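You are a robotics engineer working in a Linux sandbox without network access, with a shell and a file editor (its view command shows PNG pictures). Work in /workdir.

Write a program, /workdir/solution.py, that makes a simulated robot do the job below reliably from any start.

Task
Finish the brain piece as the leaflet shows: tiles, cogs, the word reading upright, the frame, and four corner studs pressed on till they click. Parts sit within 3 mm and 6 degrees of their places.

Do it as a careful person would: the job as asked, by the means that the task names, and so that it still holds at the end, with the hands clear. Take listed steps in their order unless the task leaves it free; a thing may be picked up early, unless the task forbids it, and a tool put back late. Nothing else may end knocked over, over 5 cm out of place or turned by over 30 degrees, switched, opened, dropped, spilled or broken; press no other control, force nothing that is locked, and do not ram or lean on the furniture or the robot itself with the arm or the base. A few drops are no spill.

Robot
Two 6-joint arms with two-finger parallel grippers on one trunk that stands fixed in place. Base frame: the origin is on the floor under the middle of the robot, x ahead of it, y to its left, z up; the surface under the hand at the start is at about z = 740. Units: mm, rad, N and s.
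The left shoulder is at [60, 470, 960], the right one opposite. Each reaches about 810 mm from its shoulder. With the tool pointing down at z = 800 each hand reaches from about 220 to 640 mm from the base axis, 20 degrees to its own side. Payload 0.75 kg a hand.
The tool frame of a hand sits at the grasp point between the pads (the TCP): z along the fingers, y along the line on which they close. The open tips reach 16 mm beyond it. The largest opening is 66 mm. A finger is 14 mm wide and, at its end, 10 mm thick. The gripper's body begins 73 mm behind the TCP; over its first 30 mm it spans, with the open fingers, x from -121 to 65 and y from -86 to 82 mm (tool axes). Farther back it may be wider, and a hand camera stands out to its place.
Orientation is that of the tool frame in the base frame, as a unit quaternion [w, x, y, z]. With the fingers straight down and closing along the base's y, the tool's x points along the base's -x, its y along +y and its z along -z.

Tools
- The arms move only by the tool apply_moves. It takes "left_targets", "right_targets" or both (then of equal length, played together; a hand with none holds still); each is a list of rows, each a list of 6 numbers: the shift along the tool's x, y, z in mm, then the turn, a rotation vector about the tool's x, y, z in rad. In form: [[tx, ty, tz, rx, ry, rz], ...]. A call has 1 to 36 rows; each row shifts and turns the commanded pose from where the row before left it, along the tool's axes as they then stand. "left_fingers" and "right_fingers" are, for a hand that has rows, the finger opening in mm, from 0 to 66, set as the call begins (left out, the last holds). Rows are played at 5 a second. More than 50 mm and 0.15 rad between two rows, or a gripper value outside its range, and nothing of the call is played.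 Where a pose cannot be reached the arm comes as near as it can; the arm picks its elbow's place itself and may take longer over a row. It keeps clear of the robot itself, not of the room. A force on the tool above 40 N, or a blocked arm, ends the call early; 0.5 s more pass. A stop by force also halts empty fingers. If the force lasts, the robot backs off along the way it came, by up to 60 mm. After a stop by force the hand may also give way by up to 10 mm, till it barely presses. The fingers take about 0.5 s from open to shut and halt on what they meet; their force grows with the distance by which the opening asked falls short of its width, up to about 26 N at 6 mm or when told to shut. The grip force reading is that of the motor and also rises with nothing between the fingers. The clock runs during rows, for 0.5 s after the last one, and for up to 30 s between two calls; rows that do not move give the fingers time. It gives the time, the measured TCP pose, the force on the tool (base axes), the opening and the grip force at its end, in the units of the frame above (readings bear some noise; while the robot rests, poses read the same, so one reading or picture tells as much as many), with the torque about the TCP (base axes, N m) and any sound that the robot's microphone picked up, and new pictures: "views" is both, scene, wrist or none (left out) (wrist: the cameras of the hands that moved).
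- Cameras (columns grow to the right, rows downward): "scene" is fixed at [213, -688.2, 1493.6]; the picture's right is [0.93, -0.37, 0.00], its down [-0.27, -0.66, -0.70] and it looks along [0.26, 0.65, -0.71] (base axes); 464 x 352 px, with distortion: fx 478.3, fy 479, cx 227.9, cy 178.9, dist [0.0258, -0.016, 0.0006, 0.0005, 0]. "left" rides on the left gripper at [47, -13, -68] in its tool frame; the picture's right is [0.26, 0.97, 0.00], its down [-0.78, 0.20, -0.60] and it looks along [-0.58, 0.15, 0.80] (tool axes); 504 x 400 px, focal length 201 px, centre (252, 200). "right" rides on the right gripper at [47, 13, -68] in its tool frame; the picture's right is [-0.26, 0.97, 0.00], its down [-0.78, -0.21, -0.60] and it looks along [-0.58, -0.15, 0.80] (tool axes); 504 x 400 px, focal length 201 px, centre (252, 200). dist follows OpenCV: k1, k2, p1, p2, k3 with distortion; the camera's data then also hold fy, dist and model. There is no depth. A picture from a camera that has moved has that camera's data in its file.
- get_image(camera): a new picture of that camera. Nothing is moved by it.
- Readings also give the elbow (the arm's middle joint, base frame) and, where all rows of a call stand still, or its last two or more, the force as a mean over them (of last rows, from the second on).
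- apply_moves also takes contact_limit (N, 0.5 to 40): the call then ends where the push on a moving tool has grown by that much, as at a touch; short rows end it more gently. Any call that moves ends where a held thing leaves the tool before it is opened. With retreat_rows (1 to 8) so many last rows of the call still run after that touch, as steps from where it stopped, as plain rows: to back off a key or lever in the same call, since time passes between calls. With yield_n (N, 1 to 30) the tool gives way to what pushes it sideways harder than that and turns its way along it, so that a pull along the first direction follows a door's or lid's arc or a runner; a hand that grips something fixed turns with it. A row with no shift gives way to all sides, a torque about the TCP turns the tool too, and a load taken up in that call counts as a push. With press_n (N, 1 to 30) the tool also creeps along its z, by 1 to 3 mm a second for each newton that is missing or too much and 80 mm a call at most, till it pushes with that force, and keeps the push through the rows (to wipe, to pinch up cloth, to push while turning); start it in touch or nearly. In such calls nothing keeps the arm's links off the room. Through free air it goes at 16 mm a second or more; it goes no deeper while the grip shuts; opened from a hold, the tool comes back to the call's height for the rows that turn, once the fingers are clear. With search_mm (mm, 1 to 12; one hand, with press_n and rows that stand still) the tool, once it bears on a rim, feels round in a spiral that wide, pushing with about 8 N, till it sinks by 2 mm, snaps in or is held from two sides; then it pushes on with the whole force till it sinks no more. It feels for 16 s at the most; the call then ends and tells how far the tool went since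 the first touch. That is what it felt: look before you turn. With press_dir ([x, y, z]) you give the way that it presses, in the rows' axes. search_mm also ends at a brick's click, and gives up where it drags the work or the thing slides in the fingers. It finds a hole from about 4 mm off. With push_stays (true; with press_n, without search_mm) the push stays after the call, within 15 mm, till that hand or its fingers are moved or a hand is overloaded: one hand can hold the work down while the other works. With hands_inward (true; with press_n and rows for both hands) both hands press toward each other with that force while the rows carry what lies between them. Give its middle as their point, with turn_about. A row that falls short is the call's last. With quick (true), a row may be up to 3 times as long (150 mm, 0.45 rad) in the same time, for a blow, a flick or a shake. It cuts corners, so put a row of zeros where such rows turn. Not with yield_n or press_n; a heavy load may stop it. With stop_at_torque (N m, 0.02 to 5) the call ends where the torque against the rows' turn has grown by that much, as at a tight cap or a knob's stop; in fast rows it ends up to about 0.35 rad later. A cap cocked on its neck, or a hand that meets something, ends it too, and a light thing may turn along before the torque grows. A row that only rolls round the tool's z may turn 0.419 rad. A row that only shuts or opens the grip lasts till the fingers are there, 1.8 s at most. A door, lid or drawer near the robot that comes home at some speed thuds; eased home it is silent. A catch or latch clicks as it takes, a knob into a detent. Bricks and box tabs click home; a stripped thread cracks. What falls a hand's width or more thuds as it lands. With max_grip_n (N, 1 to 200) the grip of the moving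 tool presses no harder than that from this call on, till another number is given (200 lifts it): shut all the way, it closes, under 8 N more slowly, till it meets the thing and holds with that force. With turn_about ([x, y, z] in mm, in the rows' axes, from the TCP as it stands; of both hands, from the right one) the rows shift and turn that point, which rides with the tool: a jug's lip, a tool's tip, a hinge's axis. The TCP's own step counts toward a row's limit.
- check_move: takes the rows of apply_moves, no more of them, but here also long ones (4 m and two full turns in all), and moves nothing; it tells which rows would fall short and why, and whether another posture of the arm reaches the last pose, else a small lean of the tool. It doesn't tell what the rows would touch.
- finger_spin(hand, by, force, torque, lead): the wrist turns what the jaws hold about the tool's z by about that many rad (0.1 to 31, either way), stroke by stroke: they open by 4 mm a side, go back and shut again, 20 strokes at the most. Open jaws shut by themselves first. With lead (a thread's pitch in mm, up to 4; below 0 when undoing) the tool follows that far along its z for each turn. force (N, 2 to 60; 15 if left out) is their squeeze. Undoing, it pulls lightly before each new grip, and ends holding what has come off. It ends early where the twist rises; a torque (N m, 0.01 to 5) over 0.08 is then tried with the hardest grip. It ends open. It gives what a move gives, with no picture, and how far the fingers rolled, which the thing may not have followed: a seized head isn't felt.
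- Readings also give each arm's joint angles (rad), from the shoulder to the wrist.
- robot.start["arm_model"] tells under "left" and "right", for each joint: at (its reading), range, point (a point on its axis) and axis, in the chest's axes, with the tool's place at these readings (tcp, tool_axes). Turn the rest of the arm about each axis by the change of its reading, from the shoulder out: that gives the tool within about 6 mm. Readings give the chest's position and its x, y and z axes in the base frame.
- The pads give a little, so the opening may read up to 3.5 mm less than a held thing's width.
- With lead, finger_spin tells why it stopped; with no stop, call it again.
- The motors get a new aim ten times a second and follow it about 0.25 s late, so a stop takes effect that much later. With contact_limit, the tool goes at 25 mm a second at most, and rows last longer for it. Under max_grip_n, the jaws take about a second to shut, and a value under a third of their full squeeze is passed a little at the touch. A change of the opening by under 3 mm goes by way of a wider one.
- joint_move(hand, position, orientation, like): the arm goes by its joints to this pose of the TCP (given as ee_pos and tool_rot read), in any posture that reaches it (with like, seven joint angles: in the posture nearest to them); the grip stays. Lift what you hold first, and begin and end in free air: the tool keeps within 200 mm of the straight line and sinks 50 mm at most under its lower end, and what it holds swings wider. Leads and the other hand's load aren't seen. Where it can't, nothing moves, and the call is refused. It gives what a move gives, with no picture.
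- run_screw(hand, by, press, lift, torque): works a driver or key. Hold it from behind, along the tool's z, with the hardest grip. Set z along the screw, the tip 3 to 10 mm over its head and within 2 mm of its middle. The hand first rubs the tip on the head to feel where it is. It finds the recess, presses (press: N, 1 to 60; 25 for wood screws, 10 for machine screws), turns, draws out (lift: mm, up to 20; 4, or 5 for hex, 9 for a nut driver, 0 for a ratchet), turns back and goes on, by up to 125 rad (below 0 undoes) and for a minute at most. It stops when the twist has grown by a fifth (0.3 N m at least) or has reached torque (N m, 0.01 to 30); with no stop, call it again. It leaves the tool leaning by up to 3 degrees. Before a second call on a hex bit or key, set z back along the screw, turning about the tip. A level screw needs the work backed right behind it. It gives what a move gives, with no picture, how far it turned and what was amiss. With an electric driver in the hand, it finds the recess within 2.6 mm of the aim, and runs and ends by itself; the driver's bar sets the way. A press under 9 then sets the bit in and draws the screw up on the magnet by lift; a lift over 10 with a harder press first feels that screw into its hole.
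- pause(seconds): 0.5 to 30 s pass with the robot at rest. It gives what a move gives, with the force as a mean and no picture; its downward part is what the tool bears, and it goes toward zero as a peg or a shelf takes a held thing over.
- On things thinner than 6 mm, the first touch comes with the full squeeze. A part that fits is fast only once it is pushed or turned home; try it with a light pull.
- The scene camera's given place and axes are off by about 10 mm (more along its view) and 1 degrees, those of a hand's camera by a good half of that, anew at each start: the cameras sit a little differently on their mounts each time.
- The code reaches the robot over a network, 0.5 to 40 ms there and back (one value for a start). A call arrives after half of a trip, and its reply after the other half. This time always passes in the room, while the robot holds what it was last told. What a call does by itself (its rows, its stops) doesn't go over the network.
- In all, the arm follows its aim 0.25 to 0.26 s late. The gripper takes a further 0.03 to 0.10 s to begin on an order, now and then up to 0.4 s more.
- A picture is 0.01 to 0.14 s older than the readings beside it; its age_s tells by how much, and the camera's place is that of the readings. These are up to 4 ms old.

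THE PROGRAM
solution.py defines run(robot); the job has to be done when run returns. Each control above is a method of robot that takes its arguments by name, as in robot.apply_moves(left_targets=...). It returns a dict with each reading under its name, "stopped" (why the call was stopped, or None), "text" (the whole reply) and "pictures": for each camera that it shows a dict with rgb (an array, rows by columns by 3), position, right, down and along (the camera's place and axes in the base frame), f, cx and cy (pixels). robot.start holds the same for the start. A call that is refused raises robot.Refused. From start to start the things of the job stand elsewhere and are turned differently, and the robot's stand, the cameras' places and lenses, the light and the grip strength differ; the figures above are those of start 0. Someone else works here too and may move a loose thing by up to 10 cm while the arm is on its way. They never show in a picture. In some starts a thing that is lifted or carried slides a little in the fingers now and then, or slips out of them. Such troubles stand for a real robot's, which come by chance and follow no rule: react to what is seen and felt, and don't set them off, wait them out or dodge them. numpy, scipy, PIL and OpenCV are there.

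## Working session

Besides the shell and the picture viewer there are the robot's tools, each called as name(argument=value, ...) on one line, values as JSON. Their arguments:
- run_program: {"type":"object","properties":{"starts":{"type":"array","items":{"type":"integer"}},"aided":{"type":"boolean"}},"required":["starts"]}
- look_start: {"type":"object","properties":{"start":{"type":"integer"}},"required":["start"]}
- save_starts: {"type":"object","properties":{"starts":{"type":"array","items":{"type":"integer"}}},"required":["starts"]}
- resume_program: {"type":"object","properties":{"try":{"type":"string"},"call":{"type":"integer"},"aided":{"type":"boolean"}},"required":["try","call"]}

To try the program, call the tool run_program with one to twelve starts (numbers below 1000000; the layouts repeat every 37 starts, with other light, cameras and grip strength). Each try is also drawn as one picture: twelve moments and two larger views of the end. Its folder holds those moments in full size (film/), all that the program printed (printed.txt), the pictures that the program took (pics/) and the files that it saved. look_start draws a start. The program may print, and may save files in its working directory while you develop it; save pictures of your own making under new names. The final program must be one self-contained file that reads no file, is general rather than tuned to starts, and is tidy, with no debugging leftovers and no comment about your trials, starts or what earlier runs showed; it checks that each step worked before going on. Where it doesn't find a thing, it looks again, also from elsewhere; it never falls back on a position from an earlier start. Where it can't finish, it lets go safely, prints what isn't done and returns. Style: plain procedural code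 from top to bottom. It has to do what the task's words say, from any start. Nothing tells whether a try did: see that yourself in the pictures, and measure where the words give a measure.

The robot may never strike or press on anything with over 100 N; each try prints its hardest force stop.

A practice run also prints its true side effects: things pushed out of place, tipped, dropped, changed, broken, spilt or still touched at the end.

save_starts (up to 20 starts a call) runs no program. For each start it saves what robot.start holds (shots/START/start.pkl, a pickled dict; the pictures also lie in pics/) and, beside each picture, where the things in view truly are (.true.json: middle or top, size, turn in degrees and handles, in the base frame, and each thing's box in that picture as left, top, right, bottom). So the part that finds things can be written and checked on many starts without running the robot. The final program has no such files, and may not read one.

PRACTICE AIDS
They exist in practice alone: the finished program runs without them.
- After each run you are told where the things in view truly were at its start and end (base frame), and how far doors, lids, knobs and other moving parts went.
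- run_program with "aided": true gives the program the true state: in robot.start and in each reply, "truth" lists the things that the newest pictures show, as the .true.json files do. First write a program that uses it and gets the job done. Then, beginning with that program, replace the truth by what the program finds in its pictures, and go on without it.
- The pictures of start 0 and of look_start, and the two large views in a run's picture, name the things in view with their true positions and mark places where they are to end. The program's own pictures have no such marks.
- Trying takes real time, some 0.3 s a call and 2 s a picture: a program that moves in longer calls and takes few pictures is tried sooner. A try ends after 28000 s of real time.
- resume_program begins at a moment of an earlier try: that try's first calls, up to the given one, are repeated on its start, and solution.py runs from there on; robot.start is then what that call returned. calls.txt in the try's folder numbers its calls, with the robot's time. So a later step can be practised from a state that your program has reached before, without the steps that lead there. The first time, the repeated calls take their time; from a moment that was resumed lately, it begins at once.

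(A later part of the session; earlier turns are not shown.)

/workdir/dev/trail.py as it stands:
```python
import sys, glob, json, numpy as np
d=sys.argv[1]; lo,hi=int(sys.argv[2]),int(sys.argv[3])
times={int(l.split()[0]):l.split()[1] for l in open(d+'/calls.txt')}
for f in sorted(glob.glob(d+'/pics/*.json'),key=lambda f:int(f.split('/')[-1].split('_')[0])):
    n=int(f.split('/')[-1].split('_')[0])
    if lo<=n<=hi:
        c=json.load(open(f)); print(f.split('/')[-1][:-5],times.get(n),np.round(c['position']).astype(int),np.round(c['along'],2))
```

View /workdir/dev/a.png

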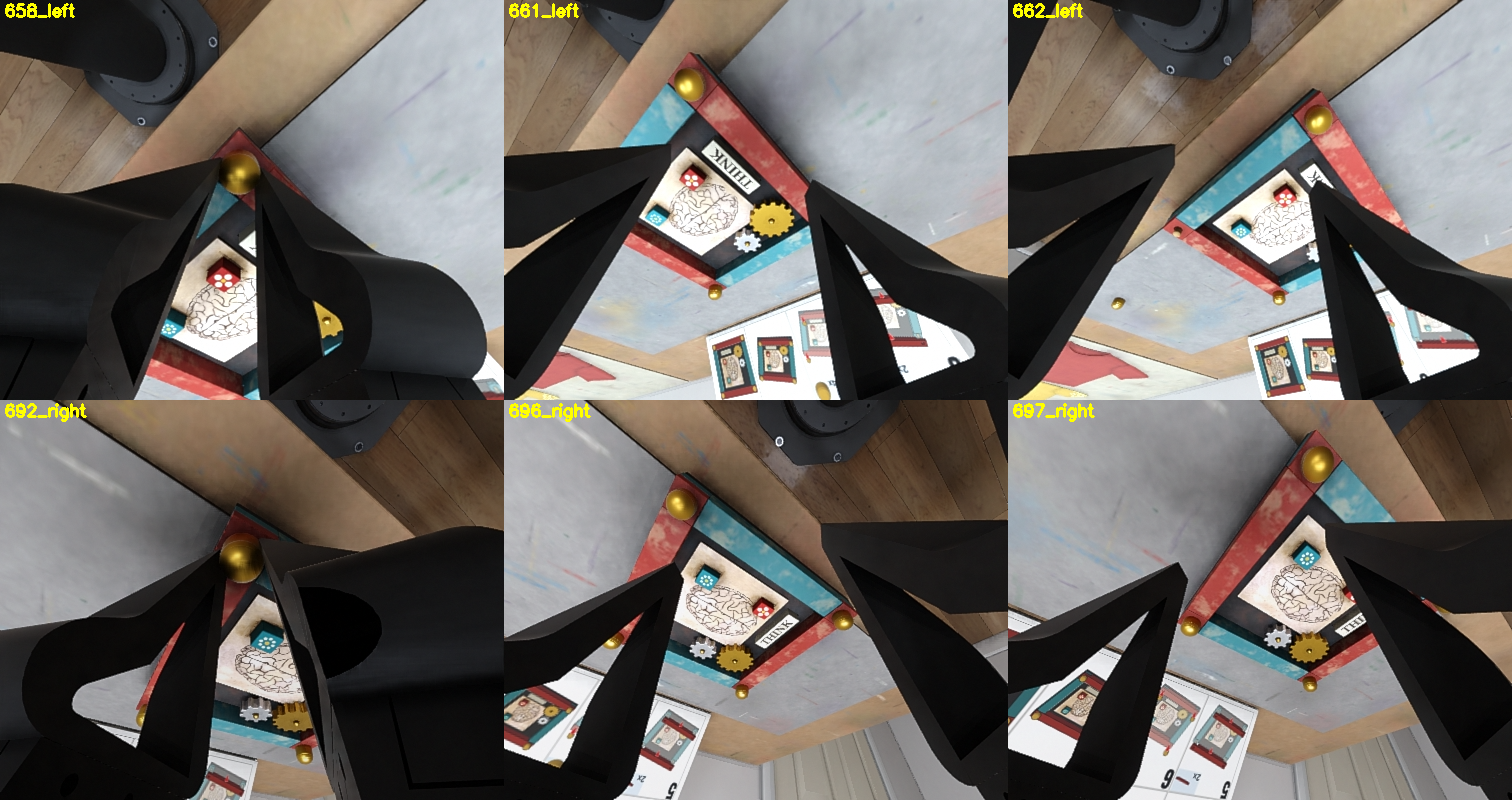

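```bash
cd /workdir && grep -n -v "apply_moves$\|joint_move$\|get_image$\|check_move$\|pause$" runs/044_start3021/calls.txt | cut -c1-200 | head -30; python3 dev/trail.py runs/044_start3021 0 900 | grep left | cut -c1-110 | head -170
```

```text
000_left None [ 339  252 1053] [ 0.57  0.16 -0.81]
006_left 12.3 [ 275  313 1026] [ 0.44  0.23 -0.87]
007_left 15.1 [ 289  185 1021] [ 0.5  -0.16 -0.85]
009_left 20.8 [372  82 998] [ 0.32 -0.62 -0.72]
010_left 23.6 [346  62 966] [ 0.66  0.09 -0.75]
012_left 29.1 [399  54 992] [ 0.84  0.08 -0.53]
013_left 33.5 [ 454  246 1017] [ 0.75 -0.18 -0.64]
014_left 36.4 [ 432  368 1014] [ 0.56  0.43 -0.71]
029_left 93.6 [444 153 987] [ 0.22 -0.6  -0.77]
031_left 102.3 [405 125 983] [ 0.59 -0.33 -0.74]
032_left 103.8 [392  79 983] [ 0.7   0.11 -0.7 ]
081_left 175.9 [430 154 910] [ 0.53 -0.29 -0.79]
082_left 176.6 [363  90 906] [ 0.54 -0.3  -0.79]
083_left 177.4 [497 365 906] [ 0.61 -0.04 -0.79]
085_left 178.8 [471 279 902] [ 0.62 -0.04 -0.79]
086_left 179.6 [469 304 883] [ 0.57  0.29 -0.77]
087_left 180.5 [469 303 855] [ 0.58  0.27 -0.77]
097_left 206.8 [469 302 866] [ 0.58  0.29 -0.76]
098_left 207.6 [413  84 880] [ 0.16 -0.51 -0.84]
109_left 221.8 [414  82 850] [ 0.16 -0.51 -0.84]
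113_left 224.7 [426  95 907] [ 0.55 -0.39 -0.74]
114_left 225.5 [356  35 910] [ 0.55 -0.4  -0.73]
162_left 285.9 [488 161 909] [ 0.69 -0.38 -0.61]
163_left 286.7 [430  90 908] [ 0.7  -0.39 -0.61]
164_left 287.4 [474 289 912] [ 0.6  -0.14 -0.79]
165_left 288.2 [431 211 910] [ 0.6  -0.14 -0.79]
166_left 289.1 [435 257 880] [ 0.61 -0.11 -0.79]
168_left 291.1 [436 256 852] [ 0.6  -0.12 -0.79]
177_left 314.1 [435 256 864] [ 0.6  -0.11 -0.79]
178_left 314.9 [469 157 884] [ 0.53 -0.27 -0.8 ]
179_left 315.8 [463 154 881] [ 0.58 -0.19 -0.79]
191_left 331.6 [465 152 852] [ 0.58 -0.19 -0.79]
196_left 335.6 [466 151 844] [ 0.58 -0.19 -0.79]
201_left 344.4 [499 186 922] [ 0.62 -0.25 -0.74]
202_left 346.3 [443 114 923] [ 0.63 -0.26 -0.73]
239_left 405.5 [357  -8 874] [ 0.14 -0.75 -0.65]
240_left 406.3 [357 -11 844] [ 0.14 -0.75 -0.64]
250_left 418.6 [357 -10 856] [ 0.14 -0.76 -0.64]
251_left 419.3 [372 133 861] [ 0.79  0.13 -0.6 ]
264_left 439.2 [375 134 830] [ 0.78  0.12 -0.62]
268_left 442.5 [442 190 926] [ 0.56 -0.25 -0.79]
269_left 444.1 [383 121 925] [ 0.56 -0.26 -0.79]
270_left 447.9 [552 224 963] [ 0.79 -0.29 -0.54]
271_left 449.0 [504 144 960] [ 0.79 -0.29 -0.54]
272_left 453.3 [612 260 875] [ 0.17 -0.69 -0.71]
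273_left 455.2 [613 261 845] [ 0.16 -0.69 -0.71]
283_left 489.3 [613 260 859] [ 0.16 -0.69 -0.7 ]
284_left 491.5 [406 398 849] [ 0.53 -0.52 -0.67]
294_left 525.7 [457 349 987] [ 0.62  0.1  -0.78]
296_left 528.1 [448 258 986] [ 0.63  0.1  -0.77]
297_left 528.8 [458 334 900] [ 0.23 -0.06 -0.97]
298_left 529.6 [458 333 872] [ 0.24 -0.07 -0.97]
307_left 542.7 [458 335 886] [ 0.23 -0.06 -0.97]
308_left 543.5 [490 188 913] [ 0.21  0.23 -0.95]
310_left 545.0 [542 280 981] [ 0.33 -0.61 -0.72]
312_left 546.5 [454 256 980] [ 0.32 -0.62 -0.72]
315_left 548.7 [ 263  308 1018] [ 0.55  0.12 -0.83]
316_left 549.6 [ 286  181 1016] [ 0.49 -0.3  -0.82]
317_left 552.7 [380  72 994] [ 0.17 -0.68 -0.72]
318_left 553.6 [335  59 952] [ 0.72 -0.09 -0.69]
320_left 557.5 [390  50 989] [ 0.88 -0.16 -0.45]
321_left 558.4 [ 453  244 1007] [ 0.7  -0.38 -0.61]
322_left 559.1 [ 417  362 1006] [ 0.71  0.28 -0.65]
333_left 567.9 [541 278 984] [-0.  -0.6 -0.8]
334_left 569.9 [455 299 984] [-0.02 -0.61 -0.79]
335_left 576.1 [459 238 895] [ 0.17  0.17 -0.97]
336_left 578.1 [458 239 866] [ 0.17  0.17 -0.97]
346_left 595.2 [458 240 875] [ 0.17  0.17 -0.97]
347_left 595.9 [556  53 897] [-0.09  0.17 -0.98]
358_left 609.4 [555  50 874] [-0.08  0.18 -0.98]
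360_left 610.9 [556  50 874] [-0.08  0.18 -0.98]
362_left 612.4 [555  51 867] [-0.08  0.18 -0.98]
374_left 624.0 [555  51 850] [-0.08  0.18 -0.98]
378_left 632.0 [488 179 973] [ 0.74 -0.39 -0.54]
379_left 632.9 [434 109 972] [ 0.74 -0.4  -0.54]
380_left 635.9 [371 423 992] [ 0.62 -0.01 -0.78]
381_left 636.6 [348 335 987] [ 0.63 -0.01 -0.78]
382_left 637.5 [370 466 891] [ 0.17 -0.53 -0.83]
383_left 640.6 [370 466 860] [ 0.17 -0.54 -0.82]
394_left 652.8 [369 466 875] [ 0.18 -0.55 -0.82]
395_left 653.5 [366 174 891] [ 0.13 -0.55 -0.83]
407_left 662.8 [366 173 863] [ 0.12 -0.54 -0.83]
416_left 676.9 [367 172 848] [ 0.12 -0.54 -0.83]
420_left 682.6 [367 171 846] [ 0.12 -0.54 -0.83]
422_left 686.6 [368 172 846] [ 0.12 -0.54 -0.83]
424_left 688.3 [368 172 846] [ 0.12 -0.54 -0.84]
427_left 696.1 [369 172 846] [ 0.12 -0.54 -0.83]
431_left 706.7 [370 171 845] [ 0.13 -0.55 -0.83]
434_left 713.9 [370 173 895] [ 0.13 -0.53 -0.84]
447_left 730.0 [370 170 863] [ 0.12 -0.52 -0.84]
456_left 742.8 [371 170 849] [ 0.12 -0.53 -0.84]
459_left 752.5 [371 170 846] [ 0.12 -0.52 -0.84]
461_left 754.8 [371 169 846] [ 0.12 -0.52 -0.84]
463_left 756.3 [372 170 846] [ 0.12 -0.52 -0.84]
466_left 758.5 [373 169 846] [ 0.12 -0.52 -0.84]
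468_left 760.4 [373 170 846] [ 0.12 -0.52 -0.84]
472_left 768.9 [381 128 994] [ 0.59 -0.2  -0.78]
474_left 770.4 [328  54 993] [ 0.6  -0.21 -0.77]
505_left 811.9 [289 187 980] [ 0.63 -0.11 -0.77]
506_left 815.6 [254 104 976] [ 0.63 -0.11 -0.77]
507_left 817.6 [293 247 881] [ 0.13 -0.57 -0.81]
508_left 821.9 [293 247 850] [ 0.12 -0.57 -0.81]
517_left 829.6 [294 247 866] [ 0.12 -0.57 -0.81]
518_left 830.7 [360 164 886] [ 0.61  0.14 -0.78]
531_left 847.5 [361 163 857] [ 0.6   0.14 -0.78]
536_left 851.5 [361 163 852] [ 0.6   0.14 -0.78]
539_left 856.1 [362 163 852] [ 0.61  0.14 -0.78]
542_left 858.6 [362 162 852] [ 0.61  0.14 -0.78]
547_left 867.2 [363 163 844] [ 0.61  0.13 -0.78]
551_left 872.7 [496 224 994] [ 0.25 -0.58 -0.78]
552_left 873.6 [408 212 993] [ 0.25 -0.58 -0.77]
642_left 997.0 [486 125 961] [ 0.31 -0.8  -0.52]
643_left 1000.4 [399 108 959] [ 0.3  -0.8  -0.52]
644_left 1002.3 [455 479 898] [ 0.6   0.11 -0.79]
645_left 1005.9 [449 394 896] [ 0.61  0.1  -0.79]
646_left 1007.5 [462 494 881] [ 0.23 -0.56 -0.79]
647_left 1008.2 [462 492 850] [ 0.23 -0.57 -0.79]
657_left 1020.6 [463 493 864] [ 0.23 -0.56 -0.79]
659_left 1022.2 [429 358 857] [ 0.55  0.   -0.84]
667_left 1028.1 [455 400 905] [ 0.61 -0.02 -0.79]
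668_left 1028.9 [429 315 904] [ 0.62 -0.01 -0.79]
669_left 1029.8 [412 361 877] [ 0.74 -0.07 -0.67]
670_left 1031.3 [410 363 846] [ 0.73 -0.08 -0.67]
678_left 1052.2 [410 363 860] [ 0.73 -0.08 -0.68]
679_left 1056.7 [509 209 882] [ 0.6  -0.39 -0.7 ]
690_left 1070.5 [512 210 856] [ 0.6  -0.38 -0.7 ]
694_left 1078.3 [532 232 922] [ 0.7  -0.22 -0.68]
695_left 1079.0 [488 153 924] [ 0.71 -0.23 -0.67]
696_left 1079.7 [329  53 896] [ 0.43 -0.43 -0.79]
698_left 1081.4 [250  10 893] [ 0.43 -0.44 -0.79]
699_left 1082.2 [243  62 848] [ 0.71 -0.59 -0.37]
700_left 1082.9 [241  61 818] [ 0.7  -0.6  -0.38]
710_left 1099.4 [242  61 831] [ 0.71 -0.6  -0.38]
711_left 1101.4 [498  47 859] [ 0.73 -0.54 -0.41]
723_left 1120.5 [500  47 830] [ 0.73 -0.54 -0.41]
727_left 1123.6 [515  90 895] [ 0.75 -0.53 -0.4 ]
728_left 1124.3 [455  25 896] [ 0.75 -0.53 -0.39]
736_left 1130.8 [258 -18 868] [ 0.49 -0.56 -0.67]
737_left 1132.3 [258 -19 838] [ 0.48 -0.57 -0.67]
746_left None [257 -18 848] [ 0.48 -0.56 -0.68]
747_left None [336 207 885] [ 0.61 -0.42 -0.67]
759_left None [337 207 853] [ 0.6  -0.41 -0.68]
763_left None [390 218 932] [ 0.54 -0.28 -0.79]
764_left None [331 150 930] [ 0.55 -0.29 -0.79]
765_left None [560 493 894] [ 0.66  0.14 -0.74]
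766_left None [558 403 892] [ 0.67  0.14 -0.73]
767_left None [548 480 871] [ 0.68 -0.23 -0.7 ]
768_left None [547 480 840] [ 0.67 -0.24 -0.7 ]
778_left None [546 480 852] [ 0.67 -0.24 -0.71]
779_left None [349  39 884] [ 0.5  -0.54 -0.68]
792_left None [350  40 854] [ 0.5  -0.53 -0.69]
796_left None [388  58 922] [ 0.54 -0.49 -0.68]
797_left None [315   8 923] [ 0.55 -0.5  -0.67]
```

run_program(starts=[3024,3025,3026,3027,3028,3029,3030,3031,3032,3033,3034,3035])

```text
start 3024: the program ran to its end; ended at 1209 s after 804 calls; force stops 0; side effects: none; picture: runs/045_start3024/film.png
truly, at the start (base frame, mm): mounted brain panel middle [452.0, -100.0, 764.0], turned -90.0 degrees; teal flower tile middle [618.0, 35.0, 754.0], turned -85.0 degrees; red flower tile middle [560.0, -399.0, 754.0], turned 62.0 degrees; large cog middle [538.0, 121.0, 750.0], turned 158.0 degrees; small cog middle [501.0, -387.0, 750.0], turned 145.0 degrees; word block middle [497.0, -228.0, 753.0], turned -9.0 degrees; teal frame bar middle [304.0, 155.0, 749.0], turned 92.0 degrees; red frame bar middle [472.0, -324.0, 755.0], turned -179.0 degrees; teal frame bar middle [576.0, 243.0, 755.0], turned 43.0 degrees; red frame bar middle [615.0, -345.0, 755.0], turned -90.0 degrees; corner stud middle [357.0, 84.0, 754.0], turned 56.0 degrees; corner stud middle [433.0, 70.0, 754.0], turned -92.0 degrees; corner stud middle [303.0, -41.0, 748.0], turned -102.0 degrees; corner stud middle [439.0, -256.0, 754.0], turned -10.0 degrees; gray project board middle [492.0, -100.0, 743.0], turned -90.0 degrees
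truly, at the end (base frame, mm): mounted brain panel middle [466.0, -102.0, 764.0], turned -90.0 degrees; teal flower tile middle [509.0, -140.0, 761.0], turned 0.0 degrees; red flower tile middle [443.0, -142.0, 761.0], turned 90.0 degrees; large cog middle [419.0, -56.0, 765.0], turned 167.0 degrees; small cog middle [462.0, -48.0, 765.0], turned -169.0 degrees; word block middle [409.0, -124.0, 758.0], turned -90.0 degrees; teal frame bar middle [466.0, -14.0, 765.0], turned 0.0 degrees; red frame bar middle [378.0, -103.0, 765.0], turned -90.0 degrees; teal frame bar middle [465.0, -191.0, 765.0], turned 180.0 degrees; red frame bar middle [554.0, -102.0, 765.0], turned -90.0 degrees; corner stud middle [554.0, -191.0, 782.0], turned 26.0 degrees; corner stud middle [555.0, -15.0, 782.0], turned -107.0 degrees; corner stud middle [379.0, -14.0, 782.0], turned -117.0 degrees; corner stud middle [378.0, -190.0, 782.0], turned 35.0 degrees; gray project board middle [492.0, -100.0, 743.0], turned -90.0 degrees

start 3025: the program ran to its end; ended at 1122 s after 687 calls; force stops 3, the hardest at 40 N; side effects: none; picture: runs/045_start3025/film.png
truly, at the start (base frame, mm): mounted brain panel middle [452.0, 50.0, 764.0], turned -90.0 degrees; teal flower tile middle [637.0, 303.0, 754.0], turned -46.0 degrees; red flower tile middle [303.0, 47.0, 748.0], turned 158.0 degrees; large cog middle [615.0, 223.0, 750.0], turned 176.0 degrees; small cog middle [358.0, -168.0, 750.0], turned -175.0 degrees; word block middle [593.0, 118.0, 753.0], turned 80.0 degrees; teal frame bar middle [455.0, 260.0, 755.0], turned 169.0 degrees; red frame bar middle [398.0, -243.0, 755.0], turned -176.0 degrees; teal frame bar middle [404.0, 491.0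, 749.0], turned -4.0 degrees; red frame bar middle [615.0, -195.0, 755.0], turned -90.0 degrees; corner stud middle [474.0, 386.0, 754.0], turned 4.0 degrees; corner stud middle [301.0, 215.0, 748.0], turned 80.0 degrees; corner stud middle [573.0, -166.0, 754.0], turned 157.0 degrees; corner stud middle [541.0, -112.0, 754.0], turned 98.0 degrees; gray project board middle [492.0, 50.0, 743.0], turned -90.0 degrees
truly, at the end (base frame, mm): mounted brain panel middle [455.0, 50.0, 764.0], turned -90.0 degrees; teal flower tile middle [498.0, 12.0, 761.0], turned 180.0 degrees; red flower tile middle [432.0, 10.0, 761.0], turned 90.0 degrees; large cog middle [409.0, 97.0, 765.0], turned -167.0 degrees; small cog middle [451.0, 105.0, 765.0], turned 69.0 degrees; word block middle [397.0, 29.0, 758.0], turned -90.0 degrees; teal frame bar middle [455.0, 138.0, 765.0], turned 0.0 degrees; red frame bar middle [367.0, 51.0, 765.0], turned -90.0 degrees; teal frame bar middle [455.0, -39.0, 765.0], turned 0.0 degrees; red frame bar middle [543.0, 49.0, 765.0], turned -90.0 degrees; corner stud middle [543.0, -39.0, 782.0], turned 95.0 degrees; corner stud middle [368.0, 138.0, 782.0], turned 136.0 degrees; corner stud middle [367.0, -38.0, 782.0], turned -129.0 degrees; corner stud middle [544.0, 137.0, 782.0], turned 113.0 degrees; gray project board middle [492.0, 50.0, 743.0], turned -90.0 degrees
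The left arm was stopped: stopped in row 5 (left hand): the force on the tool passed its limit at 40 N (the readings are from after the stop); the commanded pose is now the measured one
The left arm was stopped: stopped in row 14 (left hand): the held thing left the tool; the commanded pose is now the measured one
The left arm was stopped: stopped in row 6 (left hand): the force on the tool passed its limit at 40 N (the readings are from after the stop); the commanded pose is now the measured one
The left arm was stopped: stopped in row 4 (left hand): the force on the tool passed its limit at 40 N (the readings are from after the stop); the commanded pose is now the measured one
The right arm was stopped: stopped in row 6 (right hand): the held thing left the tool; the commanded pose is now the measured one

start 3026: the program ran to its end; ended at 944 s after 608 calls; force stops 0; side effects: none; picture: runs/045_start3026/film.png
truly, at the start (base frame, mm): mounted brain panel middle [391.0, 0.0, 764.0], turned 94.0 degrees; teal flower tile middle [621.0, 345.0, 754.0], turned -116.0 degrees; red flower tile middle [313.0, -221.0, 748.0], turned -59.0 degrees; large cog middle [575.0, 277.0, 750.0], turned -139.0 degrees; small cog middle [493.0, -137.0, 750.0], turned -169.0 degrees; word block middle [607.0, 124.0, 753.0], turned 7.0 degrees; teal frame bar middle [472.0, 345.0, 755.0], turned 0.0 degrees; red frame bar middle [455.0, -284.0, 755.0], turned -28.0 degrees; teal frame bar middle [455.0, 444.0, 755.0], turned -151.0 degrees; red frame bar middle [619.0, -293.0, 755.0], turned 85.0 degrees; corner stud middle [325.0, 187.0, 751.0], turned -128.0 degrees; corner stud middle [477.0, 268.0, 754.0], turned 85.0 degrees; corner stud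 middle [580.0, 28.0, 754.0], turned 14.0 degrees; corner stud middle [352.0, -177.0, 754.0], turned -123.0 degrees; gray project board middle [492.0, 50.0, 743.0], turned -90.0 degrees
truly, at the end (base frame, mm): mounted brain panel middle [392.0, -3.0, 764.0], turned 94.0 degrees; teal flower tile middle [347.0, 32.0, 761.0], turned -177.0 degrees; red flower tile middle [413.0, 40.0, 761.0], turned 4.0 degrees; large cog middle [442.0, -46.0, 765.0], turned -138.0 degrees; small cog middle [400.0, -57.0, 765.0], turned -146.0 degrees; word block middle [449.0, 23.0, 758.0], turned 93.0 degrees; teal frame bar middle [397.0, -91.0, 765.0], turned -176.0 degrees; red frame bar middle [480.0, 3.0, 765.0], turned 93.0 degrees; teal frame bar middle [387.0, 85.0, 765.0], turned -177.0 degrees; red frame bar middle [304.0, -9.0, 765.0], turned 94.0 degrees; corner stud middle [299.0, 80.0, 782.0], turned 157.0 degrees; corner stud middle [474.0, 91.0, 782.0], turned 14.0 degrees; corner stud middle [485.0, -85.0, 782.0], turned -103.0 degrees; corner stud middle [310.0, -96.0, 782.0], turned -119.0 degrees; gray project board middle [492.0, 50.0, 743.0], turned -90.0 degrees

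start 3027: the program ran to its end; ended at 1068 s after 710 calls; force stops 0; side effects: none; picture: runs/045_start3027/film.png
truly, at the start (base frame, mm): mounted brain panel middle [360.0, -69.0, 764.0], turned -4.0 degrees; teal flower tile middle [347.0, 110.0, 754.0], turned -13.0 degrees; red flower tile middle [576.0, -141.0, 754.0], turned -136.0 degrees; large cog middle [502.0, 258.0, 750.0], turned 155.0 degrees; small cog middle [381.0, -395.0, 750.0], turned 174.0 degrees; word block middle [519.0, -6.0, 753.0], turned 74.0 degrees; teal frame bar middle [506.0, 168.0, 755.0], turned -1.0 degrees; red frame bar middle [526.0, -446.0, 755.0], turned 145.0 degrees; teal frame bar middle [359.0, 300.0, 754.0], turned 162.0 degrees; red frame bar middle [620.0, -355.0, 753.0], turned -180.0 degrees; corner stud middle [249.0, 140.0, 748.0], turned 29.0 degrees; corner stud middle [562.0, 38.0, 754.0], turned -20.0 degrees; corner stud middle [565.0, -76.0, 754.0], turned 177.0 degrees; corner stud middle [356.0, -323.0, 754.0], turned -106.0 degrees; gray project board middle [428.0, -99.0, 743.0], turned -92.0 degrees; brain piece leaflet middle [712.0, -100.0, 873.0], turned -90.0 degrees
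truly, at the end (base frame, mm): mounted brain panel middle [360.0, -60.0, 764.0], turned -3.0 degrees; teal flower tile middle [399.0, -19.0, 761.0], turned -93.0 degrees; red flower tile middle [399.0, -85.0, 761.0], turned -93.0 degrees; large cog middle [311.0, -105.0, 765.0], turned 125.0 degrees; small cog middle [305.0, -61.0, 765.0], turned -123.0 degrees; word block middle [379.0, -119.0, 758.0], turned -2.0 degrees; teal frame bar middle [271.0, -56.0, 765.0], turned -93.0 degrees; red frame bar middle [364.0, 28.0, 765.0], turned 177.0 degrees; teal frame bar middle [447.0, -64.0, 765.0], turned -93.0 degrees; red frame bar middle [355.0, -148.0, 765.0], turned -3.0 degrees; corner stud middle [276.0, 32.0, 782.0], turned 21.0 degrees; corner stud middle [452.0, 24.0, 782.0], turned -129.0 degrees; corner stud middle [443.0, -152.0, 782.0], turned -171.0 degrees; corner stud middle [268.0, -143.0, 782.0], turned -94.0 degrees; gray project board middle [428.0, -99.0, 743.0], turned -92.0 degrees; brain piece leaflet middle [712.0, -100.0, 873.0], turned -90.0 degrees

start 3028: the program ran to its end; ended at 1001 s after 676 calls; force stops 0; side effects: none; picture: runs/045_start3028/film.png
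truly, at the start (base frame, mm): mounted brain panel middle [391.0, -138.0, 764.0], turned -1.0 degrees; teal flower tile middle [516.0, 293.0, 748.0], turned 110.0 degrees; red flower tile middle [340.0, -323.0, 754.0], turned 154.0 degrees; large cog middle [398.0, 313.0, 744.0], turned 85.0 degrees; small cog middle [386.0, -332.0, 750.0], turned 53.0 degrees; word block middle [434.0, 31.0, 753.0], turned -144.0 degrees; teal frame bar middle [472.0, 145.0, 755.0], turned 0.0 degrees; red frame bar middle [478.0, -491.0, 755.0], turned -43.0 degrees; teal frame bar middle [472.0, 200.0, 755.0], turned 0.0 degrees; red frame bar middle [615.0, -395.0, 755.0], turned -90.0 degrees; corner stud middle [302.0, 36.0, 748.0], turned 142.0 degrees; corner stud middle [301.0, 141.0, 748.0], turned -80.0 degrees; corner stud middle [552.0, -121.0, 754.0], turned 29.0 degrees; corner stud middle [574.0, -243.0, 754.0], turned -178.0 degrees; gray project board middle [492.0, -150.0, 743.0], turned -90.0 degrees; brain piece leaflet middle [766.0, -156.0, 873.0], turned -90.0 degrees
truly, at the end (base frame, mm): mounted brain panel middle [391.0, -137.0, 764.0], turned -1.0 degrees; teal flower tile middle [429.0, -94.0, 761.0], turned 89.0 degrees; red flower tile middle [431.0, -160.0, 761.0], turned 178.0 degrees; large cog middle [343.0, -183.0, 765.0], turned -106.0 degrees; small cog middle [336.0, -140.0, 765.0], turned 78.0 degrees; word block middle [411.0, -195.0, 758.0], turned -1.0 degrees; teal frame bar middle [303.0, -135.0, 765.0], turned -91.0 degrees; red frame bar middle [392.0, -48.0, 765.0], turned -1.0 degrees; teal frame bar middle [479.0, -138.0, 765.0], turned -91.0 degrees; red frame bar middle [389.0, -225.0, 765.0], turned 179.0 degrees;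 corner stud middle [301.0, -223.0, 782.0], turned 125.0 degrees; corner stud middle [304.0, -47.0, 782.0], turned -96.0 degrees; corner stud middle [480.0, -50.0, 782.0], turned 75.0 degrees; corner stud middle [477.0, -226.0, 782.0], turned -164.0 degrees; gray project board middle [492.0, -150.0, 743.0], turned -90.0 degrees; brain piece leaflet middle [766.0, -156.0, 873.0], turned -90.0 degrees

start 3029: the program ran to its end; ended at 891 s after 606 calls; force stops 0; side effects: none; picture: runs/045_start3029/film.png
truly, at the start (base frame, mm): mounted brain panel middle [452.0, -50.0, 764.0], turned -90.0 degrees; teal flower tile middle [369.0, 156.0, 754.0], turned 21.0 degrees; red flower tile middle [568.0, -209.0, 754.0], turned 154.0 degrees; large cog middle [474.0, 211.0, 750.0], turned -174.0 degrees; small cog middle [294.0, -128.0, 744.0], turned 44.0 degrees; word block middle [651.0, 200.0, 753.0], turned 24.0 degrees; teal frame bar middle [345.0, 281.0, 755.0], turned 64.0 degrees; red frame bar middle [529.0, -354.0, 755.0], turned 115.0 degrees; teal frame bar middle [549.0, 335.0, 755.0], turned 166.0 degrees; red frame bar middle [609.0, -355.0, 755.0], turned 91.0 degrees; corner stud middle [634.0, 61.0, 754.0], turned -153.0 degrees; corner stud middle [558.0, 140.0, 754.0], turned 80.0 degrees; corner stud middle [436.0, -287.0, 754.0], turned 163.0 degrees; corner stud middle [318.0, -212.0, 748.0], turned -23.0 degrees; gray project board middle [492.0, -50.0, 743.0], turned -90.0 degrees
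truly, at the end (base frame, mm): mounted brain panel middle [460.0, -52.0, 764.0], turned -90.0 degrees; teal flower tile middle [503.0, -90.0, 761.0], turned 0.0 degrees; red flower tile middle [437.0, -92.0, 761.0], turned -180.0 degrees; large cog middle [413.0, -5.0, 765.0], turned -167.0 degrees; small cog middle [456.0, 3.0, 765.0], turned 31.0 degrees; word block middle [403.0, -74.0, 758.0], turned -90.0 degrees; teal frame bar middle [460.0, 36.0, 765.0], turned 0.0 degrees; red frame bar middle [372.0, -52.0, 765.0], turned -90.0 degrees; teal frame bar middle [460.0, -141.0, 765.0], turned 0.0 degrees; red frame bar middle [548.0, -52.0, 765.0], turned 90.0 degrees; corner stud middle [548.0, 36.0, 782.0], turned -47.0 degrees; corner stud middle [372.0, 36.0, 782.0], turned 51.0 degrees; corner stud middle [548.0, -140.0, 782.0], turned 179.0 degrees; corner stud middle [372.0, -140.0, 782.0], turned 52.0 degrees; gray project board middle [492.0, -50.0, 743.0], turned -90.0 degrees

start 3030: the program ran to its end; ended at 871 s after 586 calls; force stops 0; side effects: none; picture: runs/045_start3030/film.png
truly, at the start (base frame, mm): mounted brain panel middle [402.0, 0.0, 764.0], turned -90.0 degrees; teal flower tile middle [470.0, 173.0, 754.0], turned -92.0 degrees; red flower tile middle [531.0, 111.0, 754.0], turned 100.0 degrees; large cog middle [482.0, 422.0, 744.0], turned -163.0 degrees; small cog middle [361.0, -224.0, 750.0], turned 68.0 degrees; word block middle [580.0, -184.0, 753.0], turned 97.0 degrees; teal frame bar middle [545.0, 280.0, 755.0], turned -169.0 degrees; red frame bar middle [507.0, -245.0, 755.0], turned -90.0 degrees; teal frame bar middle [422.0, 350.0, 755.0], turned 0.0 degrees; red frame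 bar middle [610.0, -315.0, 754.0], turned -130.0 degrees; corner stud middle [267.0, 205.0, 748.0], turned -129.0 degrees; corner stud middle [541.0, -92.0, 754.0], turned -31.0 degrees; corner stud middle [332.0, -305.0, 754.0], turned 172.0 degrees; corner stud middle [440.0, -250.0, 754.0], turned -70.0 degrees; gray project board middle [442.0, 0.0, 743.0], turned -90.0 degrees
truly, at the end (base frame, mm): mounted brain panel middle [407.0, 0.0, 764.0], turned -90.0 degrees; teal flower tile middle [449.0, -37.0, 761.0], turned 180.0 degrees; red flower tile middle [383.0, -41.0, 761.0], turned 90.0 degrees; large cog middle [360.0, 46.0, 765.0], turned -141.0 degrees; small cog middle [403.0, 55.0, 765.0], turned 71.0 degrees; word block middle [349.0, -22.0, 758.0], turned -90.0 degrees; teal frame bar middle [406.0, 88.0, 765.0], turned 0.0 degrees; red frame bar middle [318.0, -1.0, 765.0], turned -90.0 degrees; teal frame bar middle [406.0, -89.0, 765.0], turned 180.0 degrees; red frame bar middle [494.0, -1.0, 765.0], turned -90.0 degrees; corner stud middle [319.0, 88.0, 782.0], turned 156.0 degrees; corner stud middle [495.0, 87.0, 782.0], turned 29.0 degrees; corner stud middle [494.0, -89.0, 782.0], turned -173.0 degrees; corner stud middle [318.0, -88.0, 782.0], turned -56.0 degrees; gray project board middle [442.0, 0.0, 743.0], turned -90.0 degrees

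start 3031: the program ran to its end; ended at 838 s after 560 calls; force stops 0; side effects: none; picture: runs/045_start3031/film.png
truly, at the start (base frame, mm): mounted brain panel middle [452.0, -50.0, 764.0], turned -90.0 degrees; teal flower tile middle [572.0, 257.0, 754.0], turned -153.0 degrees; red flower tile middle [443.0, -210.0, 754.0], turned 110.0 degrees; large cog middle [369.0, 228.0, 750.0], turned -152.0 degrees; small cog middle [488.0, -261.0, 750.0], turned -103.0 degrees; word block middle [577.0, 94.0, 753.0], turned -176.0 degrees; teal frame bar middle [522.0, 395.0, 749.0], turned -171.0 degrees; red frame bar middle [554.0, -285.0, 755.0], turned -99.0 degrees; teal frame bar middle [472.0, 300.0, 755.0], turned 0.0 degrees; red frame bar middle [615.0, -295.0, 755.0], turned -90.0 degrees; corner stud middle [417.0, 154.0, 754.0], turned 175.0 degrees; corner stud middle [313.0, 67.0, 748.0], turned 87.0 degrees; corner stud middle [295.0, -301.0, 748.0], turned 58.0 degrees; corner stud middle [612.0, -154.0, 754.0], turned -99.0 degrees; gray project board middle [492.0, -50.0, 743.0], turned -90.0 degrees
truly, at the end (base frame, mm): mounted brain panel middle [455.0, -49.0, 764.0], turned -90.0 degrees; teal flower tile middle [498.0, -87.0, 761.0], turned 90.0 degrees; red flower tile middle [432.0, -89.0, 761.0], turned -180.0 degrees; large cog middle [408.0, -2.0, 765.0], turned -141.0 degrees; small cog middle [451.0, 6.0, 765.0], turned -90.0 degrees; word block middle [398.0, -70.0, 758.0], turned -90.0 degrees; teal frame bar middle [455.0, -137.0, 765.0], turned 0.0 degrees; red frame bar middle [367.0, -48.0, 765.0], turned -90.0 degrees; teal frame bar middle [455.0, 39.0, 765.0], turned -180.0 degrees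; red frame bar middle [543.0, -49.0, 765.0], turned -90.0 degrees; corner stud middle [543.0, 39.0, 782.0], turned 175.0 degrees; corner stud middle [367.0, 39.0, 782.0], turned 57.0 degrees; corner stud middle [367.0, -137.0, 782.0], turned 73.0 degrees; corner stud middle [543.0, -137.0, 782.0], turned -98.0 degrees; gray project board middle [492.0, -50.0, 743.0], turned -90.0 degrees

start 3032: the program ran to its end; ended at 975 s after 615 calls; force stops 0; side effects: none; picture: runs/045_start3032/film.png
truly, at the start (base frame, mm): mounted brain panel middle [444.0, -133.0, 764.0], turned 175.0 degrees; teal flower tile middle [379.0, 232.0, 754.0], turned -118.0 degrees; red flower tile middle [370.0, -406.0, 754.0], turned 95.0 degrees; large cog middle [452.0, 297.0, 749.0], turned 85.0 degrees; small cog middle [607.0, 5.0, 750.0], turned -155.0 degrees; word block middle [446.0, -290.0, 753.0], turned 161.0 degrees; teal frame bar middle [540.0, 176.0, 755.0], turned 16.0 degrees; red frame bar middle [537.0, -421.0, 755.0], turned 108.0 degrees; teal frame bar middle [302.0, 4.0, 749.0], turned -92.0 degrees; red frame bar middle [615.0, -345.0, 755.0], turned -90.0 degrees; corner stud middle [407.0, 168.0, 754.0], turned -173.0 degrees; corner stud middle [344.0, 118.0, 754.0], turned 22.0 degrees; corner stud middle [602.0, -222.0, 754.0], turned -1.0 degrees; corner stud middle [421.0, -429.0, 754.0], turned -42.0 degrees; gray project board middle [492.0, -100.0, 743.0], turned -90.0 degrees; brain piece leaflet middle [762.0, -100.0, 873.0], turned -90.0 degrees
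truly, at the end (base frame, mm): mounted brain panel middle [447.0, -134.0, 764.0], turned 176.0 degrees; teal flower tile middle [406.0, -174.0, 761.0], turned 176.0 degrees; red flower tile middle [407.0, -108.0, 761.0], turned 176.0 degrees; large cog middle [497.0, -90.0, 765.0], turned -82.0 degrees; small cog middle [502.0, -134.0, 765.0], turned 175.0 degrees; word block middle [428.0, -75.0, 758.0], turned 177.0 degrees; teal frame bar middle [359.0, -128.0, 765.0], turned -94.0 degrees; red frame bar middle [441.0, -222.0, 765.0], turned 176.0 degrees; teal frame bar middle [534.0, -140.0, 765.0], turned -94.0 degrees; red frame bar middle [453.0, -46.0, 765.0], turned 176.0 degrees; corner stud middle [352.0, -216.0, 782.0], turned 32.0 degrees; corner stud middle [365.0, -40.0, 782.0], turned 2.0 degrees; corner stud middle [541.0, -53.0, 782.0], turned 12.0 degrees; corner stud middle [528.0, -228.0, 782.0], turned -16.0 degrees; gray project board middle [492.0, -100.0, 743.0], turned -90.0 degrees; brain piece leaflet middle [762.0, -100.0, 873.0], turned -90.0 degrees
The left arm was stopped: stopped in row 6 (left hand): the held thing left the tool; the commanded pose is now the measured one

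start 3033: the program ran to its end; ended at 884 s after 589 calls; force stops 2, the hardest at 40 N; side effects: none; picture: runs/045_start3033/film.png
truly, at the start (base frame, mm): mounted brain panel middle [402.0, 0.0, 764.0], turned -90.0 degrees; teal flower tile middle [535.0, 177.0, 754.0], turned 162.0 degrees; red flower tile middle [396.0, -288.0, 754.0], turned 178.0 degrees; large cog middle [287.0, 173.0, 750.0], turned -108.0 degrees; small cog middle [417.0, 131.0, 750.0], turned -100.0 degrees; word block middle [548.0, 63.0, 753.0], turned -74.0 degrees; teal frame bar middle [603.0, 260.0, 755.0], turned -170.0 degrees; red frame bar middle [507.0, -245.0, 755.0], turned -90.0 degrees; teal frame bar middle [357.0, 404.0, 754.0], turned 132.0 degrees; red frame bar middle [549.0, -258.0, 755.0], turned -87.0 degrees; corner stud middle [316.0, -142.0, 754.0], turned -138.0 degrees; corner stud middle [475.0, 244.0, 754.0], turned -100.0 degrees; corner stud middle [672.0, -253.0, 748.0], turned -39.0 degrees; corner stud middle [363.0, -178.0, 754.0], turned -77.0 degrees; gray project board middle [442.0, 0.0, 743.0], turned -90.0 degrees
truly, at the end (base frame, mm): mounted brain panel middle [412.0, -3.0, 764.0], turned -88.0 degrees; teal flower tile middle [456.0, -39.0, 761.0], turned 92.0 degrees; red flower tile middle [390.0, -44.0, 761.0], turned -88.0 degrees; large cog middle [363.0, 42.0, 765.0], turned -89.0 degrees; small cog middle [406.0, 52.0, 765.0], turned -89.0 degrees; word block middle [355.0, -27.0, 758.0], turned -87.0 degrees; teal frame bar middle [409.0, 85.0, 765.0], turned 2.0 degrees; red frame bar middle [324.0, -6.0, 765.0], turned -88.0 degrees; teal frame bar middle [415.0, -91.0, 765.0], turned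 2.0 degrees; red frame bar middle [500.0, 0.0, 765.0], turned -88.0 degrees; corner stud middle [497.0, 88.0, 782.0], turned -107.0 degrees; corner stud middle [322.0, 82.0, 782.0], turned -173.0 degrees; corner stud middle [503.0, -88.0, 782.0], turned -112.0 degrees; corner stud middle [327.0, -94.0, 782.0], turned -44.0 degrees; gray project board middle [442.0, 0.0, 743.0], turned -90.0 degrees
The left arm was stopped: stopped in row 7 (left hand): the force on the tool passed its limit at 40 N (the readings are from after the stop); the commanded pose is now the measured one
The left arm was stopped: stopped in row 9 (left hand): the force on the tool passed its limit at 40 N (the readings are from after the stop); the commanded pose is now the measured one

start 3034: the program ran to its end; ended at 997 s after 650 calls; force stops 0; side effects: none; picture: runs/045_start3034/film.png
truly, at the start (base frame, mm): mounted brain panel middle [452.0, -50.0, 764.0], turned -90.0 degrees; teal flower tile middle [419.0, 92.0, 754.0], turned -106.0 degrees; red flower tile middle [669.0, -358.0, 749.0], turned 90.0 degrees; large cog middle [470.0, 154.0, 750.0], turned -178.0 degrees; small cog middle [333.0, -280.0, 750.0], turned -97.0 degrees; word block middle [302.0, 85.0, 747.0], turned -69.0 degrees; teal frame bar middle [460.0, 253.0, 755.0], turned -175.0 degrees; red frame bar middle [557.0, -295.0, 755.0], turned -90.0 degrees; teal frame bar middle [537.0, 362.0, 753.0], turned -164.0 degrees; red frame bar middle [405.0, -208.0, 755.0], turned 0.0 degrees; corner stud middle [324.0, 211.0, 751.0], turned 76.0 degrees; corner stud middle [608.0, 229.0, 754.0], turned -93.0 degrees; corner stud middle [505.0, -355.0, 754.0], turned 163.0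 degrees; corner stud middle [432.0, -320.0, 754.0], turned 38.0 degrees; gray project board middle [492.0, -50.0, 743.0], turned -90.0 degrees
truly, at the end (base frame, mm): mounted brain panel middle [460.0, -47.0, 764.0], turned -89.0 degrees; teal flower tile middle [504.0, -84.0, 761.0], turned -179.0 degrees; red flower tile middle [437.0, -88.0, 761.0], turned 1.0 degrees; large cog middle [412.0, -1.0, 765.0], turned -166.0 degrees; small cog middle [455.0, 8.0, 765.0], turned -49.0 degrees; word block middle [403.0, -70.0, 758.0], turned -89.0 degrees; teal frame bar middle [459.0, 42.0, 765.0], turned 1.0 degrees; red frame bar middle [549.0, -45.0, 765.0], turned -89.0 degrees; teal frame bar middle [462.0, -135.0, 765.0], turned 1.0 degrees; red frame bar middle [372.0, -49.0, 765.0], turned 91.0 degrees; corner stud middle [371.0, 40.0, 782.0], turned 28.0 degrees; corner stud middle [547.0, 43.0, 782.0], turned -108.0 degrees; corner stud middle [550.0, -133.0, 782.0], turned -167.0 degrees; corner stud middle [374.0, -136.0, 782.0], turned 69.0 degrees; gray project board middle [492.0, -50.0, 743.0], turned -90.0 degrees

start 3035: the program ran to its end; ended at 1047 s after 694 calls; force stops 0; side effects: none; picture: runs/045_start3035/film.png
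truly, at the start (base frame, mm): mounted brain panel middle [452.0, -50.0, 764.0], turned -90.0 degrees; teal flower tile middle [312.0, -54.0, 748.0], turned 111.0 degrees; red flower tile middle [320.0, -94.0, 751.0], turned 156.0 degrees; large cog middle [306.0, 147.0, 744.0], turned -84.0 degrees; small cog middle [691.0, -332.0, 744.0], turned 103.0 degrees; word block middle [443.0, -206.0, 753.0], turned -127.0 degrees; teal frame bar middle [513.0, 186.0, 755.0], turned -135.0 degrees; red frame bar middle [404.0, -372.0, 755.0], turned 163.0 degrees; teal frame bar middle [414.0, 385.0, 749.0], turned 180.0 degrees; red frame bar middle [611.0, -311.0, 755.0], turned 85.0 degrees; corner stud middle [323.0, 230.0, 751.0], turned -121.0 degrees; corner stud middle [302.0, 52.0, 748.0], turned 173.0 degrees; corner stud middle [506.0, -246.0, 754.0], turned -105.0 degrees; corner stud middle [614.0, -162.0, 754.0], turned 142.0 degrees; gray project board middle [492.0, -50.0, 743.0], turned -90.0 degrees
truly, at the end (base frame, mm): mounted brain panel middle [464.0, -47.0, 764.0], turned -90.0 degrees; teal flower tile middle [507.0, -85.0, 761.0], turned 90.0 degrees; red flower tile middle [441.0, -87.0, 761.0], turned 0.0 degrees; large cog middle [417.0, 0.0, 765.0], turned -90.0 degrees; small cog middle [460.0, 8.0, 765.0], turned 150.0 degrees; word block middle [406.0, -68.0, 758.0], turned -91.0 degrees; teal frame bar middle [464.0, 41.0, 765.0], turned 0.0 degrees; red frame bar middle [376.0, -46.0, 765.0], turned -90.0 degrees; teal frame bar middle [463.0, -135.0, 765.0], turned 0.0 degrees; red frame bar middle [553.0, -48.0, 765.0], turned 90.0 degrees; corner stud middle [552.0, -135.0, 782.0], turned 163.0 degrees; corner stud middle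 [377.0, 42.0, 782.0], turned 158.0 degrees; corner stud middle [376.0, -134.0, 782.0], turned -90.0 degrees; corner stud middle [553.0, 41.0, 782.0], turned 172.0 degrees; gray project board middle [492.0, -50.0, 743.0], turned -90.0 degrees
```

```bash
cd /workdir && cat dev/judge.py; ls dev/end*.txt; head -2 dev/end042.txt
```

```text
import sys, numpy as np
# rows: start; panel; teal tile; red tile; large cog; small cog; word; teal bar; red bar; teal bar; red bar; 4 studs  (x y z yaw each)
NAMES=['teal tile','red tile','large cog','small cog','word','teal bar','red bar','teal bar','red bar']+['stud']*4
PL={'teal tile':([(37.3,42.2)],761,90,0),'red tile':([(40.4,-24)],761,90,0),'large cog':([(-47,-47)],765,360/14,0),'small cog':([(-55,-4)],765,40,0),
    'word':([(22,-58)],758,360,0),'teal bar':([(88,0),(-88,0)],765,180,90),'red bar':([(0,88),(0,-88)],765,180,0),'stud':([(a,b) for a in(88,-88) for b in(88,-88)],782,None,0)}
for line in open(sys.argv[1]):
    if not line.strip(): continue
    s,*rest=line.split(';'); V=np.array([[float(v) for v in r.split()] for r in rest]); p=V[0]; a=np.radians(p[3]); R=np.array([[np.cos(a),np.sin(a)],[-np.sin(a),np.cos(a)]])
    worst=[0,0,0]; used=set()
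    for n,v in zip(NAMES,V[1:]):
        pl,z,per,off=PL[n]; uv=R@(v[:2]-p[:2]); d=[np.hypot(*(uv-q)) for q in np.array(pl)]; used.add((n,int(np.argmin(d))))
        y=0 if per is None else abs((v[3]-p[3]-off+per/2)%per-per/2)
        worst=np.maximum(worst,[min(d),abs(v[2]-z),y])
    print(s,'parts',len(used),'worst xy %.1f mm, z %.0f mm, turn %.1f deg'%tuple(worst),'OK' if len(used)==13 and worst[0]<3 and worst[1]<1 and worst[2]<6 else 'BAD')
dev/end037.txt
dev/end038.txt
dev/end039.txt
dev/end040.txt
dev/end041.txt
dev/end044.txthead: cannot open 'dev/end042.txt' for reading: No such file or directory
```

```bash
cd /workdir && for s in 3025 3032 3033; do echo == $s; cat runs/045_start$s/printed.txt; ls runs/045_start$s; done; cat dev/trail.py; grep -n "was stopped" -B12 -A12 solution.py | head -80
```

```text
== 3025
The left arm was stopped: stopped in row 5 (left hand): the force on the tool passed its limit at 40 N (the readings are from after the stop); the commanded pose is now the measured one
The left arm was stopped: stopped in row 14 (left hand): the held thing left the tool; the commanded pose is now the measured one
The left arm was stopped: stopped in row 6 (left hand): the force on the tool passed its limit at 40 N (the readings are from after the stop); the commanded pose is now the measured one
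The left arm was stopped: stopped in row 4 (left hand): the force on the tool passed its limit at 40 N (the readings are from after the stop); the commanded pose is now the measured one
The right arm was stopped: stopped in row 6 (right hand): the held thing left the tool; the commanded pose is now the measured one
calls.txt
film
film.png
pics
printed.txt
solution.py
== 3032
The left arm was stopped: stopped in row 6 (left hand): the held thing left the tool; the commanded pose is now the measured one
calls.txt
film
film.png
pics
printed.txt
solution.py
== 3033
The left arm was stopped: stopped in row 7 (left hand): the force on the tool passed its limit at 40 N (the readings are from after the stop); the commanded pose is now the measured one
The left arm was stopped: stopped in row 9 (left hand): the force on the tool passed its limit at 40 N (the readings are from after the stop); the commanded pose is now the measured one
calls.txt
film
film.png
pics
printed.txt
solution.py
import sys, glob, json, numpy as np
d=sys.argv[1]; lo,hi=int(sys.argv[2]),int(sys.argv[3])
times={int(l.split()[0]):l.split()[1] for l in open(d+'/calls.txt')}
for f in sorted(glob.glob(d+'/pics/*.json'),key=lambda f:int(f.split('/')[-1].split('_')[0])):
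    n=int(f.split('/')[-1].split('_')[0])
    if lo<=n<=hi:
        c=json.load(open(f)); print(f.split('/')[-1][:-5],times.get(n),np.round(c['position']).astype(int),np.round(c['along'],2))
221-            row = untwist(inverse(arm["aim"]) @ target) / left
222-            rows.append([float(value) for value in row])
223-            arm["aim"] = arm["aim"] @ twist(row)
224-    if opening is not None:
225-        options[hand + "_fingers"] = float(np.clip(opening, 0, 66))
226-    for first in range(0, len(rows), 36):
227-        last = first + 36 >= len(rows)
228-        reply = job["robot"].apply_moves(**{hand + "_targets": rows[first:first + 36]}, **options,
229-                                         views="wrist" if look and last else "none")
230-        take_readings(job, reply)
231-        arm["astray"] |= "out of reach" in reply["text"]
232-        if reply["stopped"]:
233:            print("The", hand, "arm was stopped:", reply["stopped"])
234-            arm["aim"] = read_pose(reply, hand)
235-            if "measured one" not in reply["text"]:
236-                reset_aim(job, hand)
237-            break
238-    if look:
239-        if hand not in reply["pictures"]:
240-            reply = job["robot"].get_image(camera=hand)
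241-        return make_view(job, hand, reply["pictures"][hand])
242-
243-
244-def follow(job, hand, path, rest=2, **options):
245-    """Moves through joint readings, aiming past each by the dead band of the way that the joint turns."""
```

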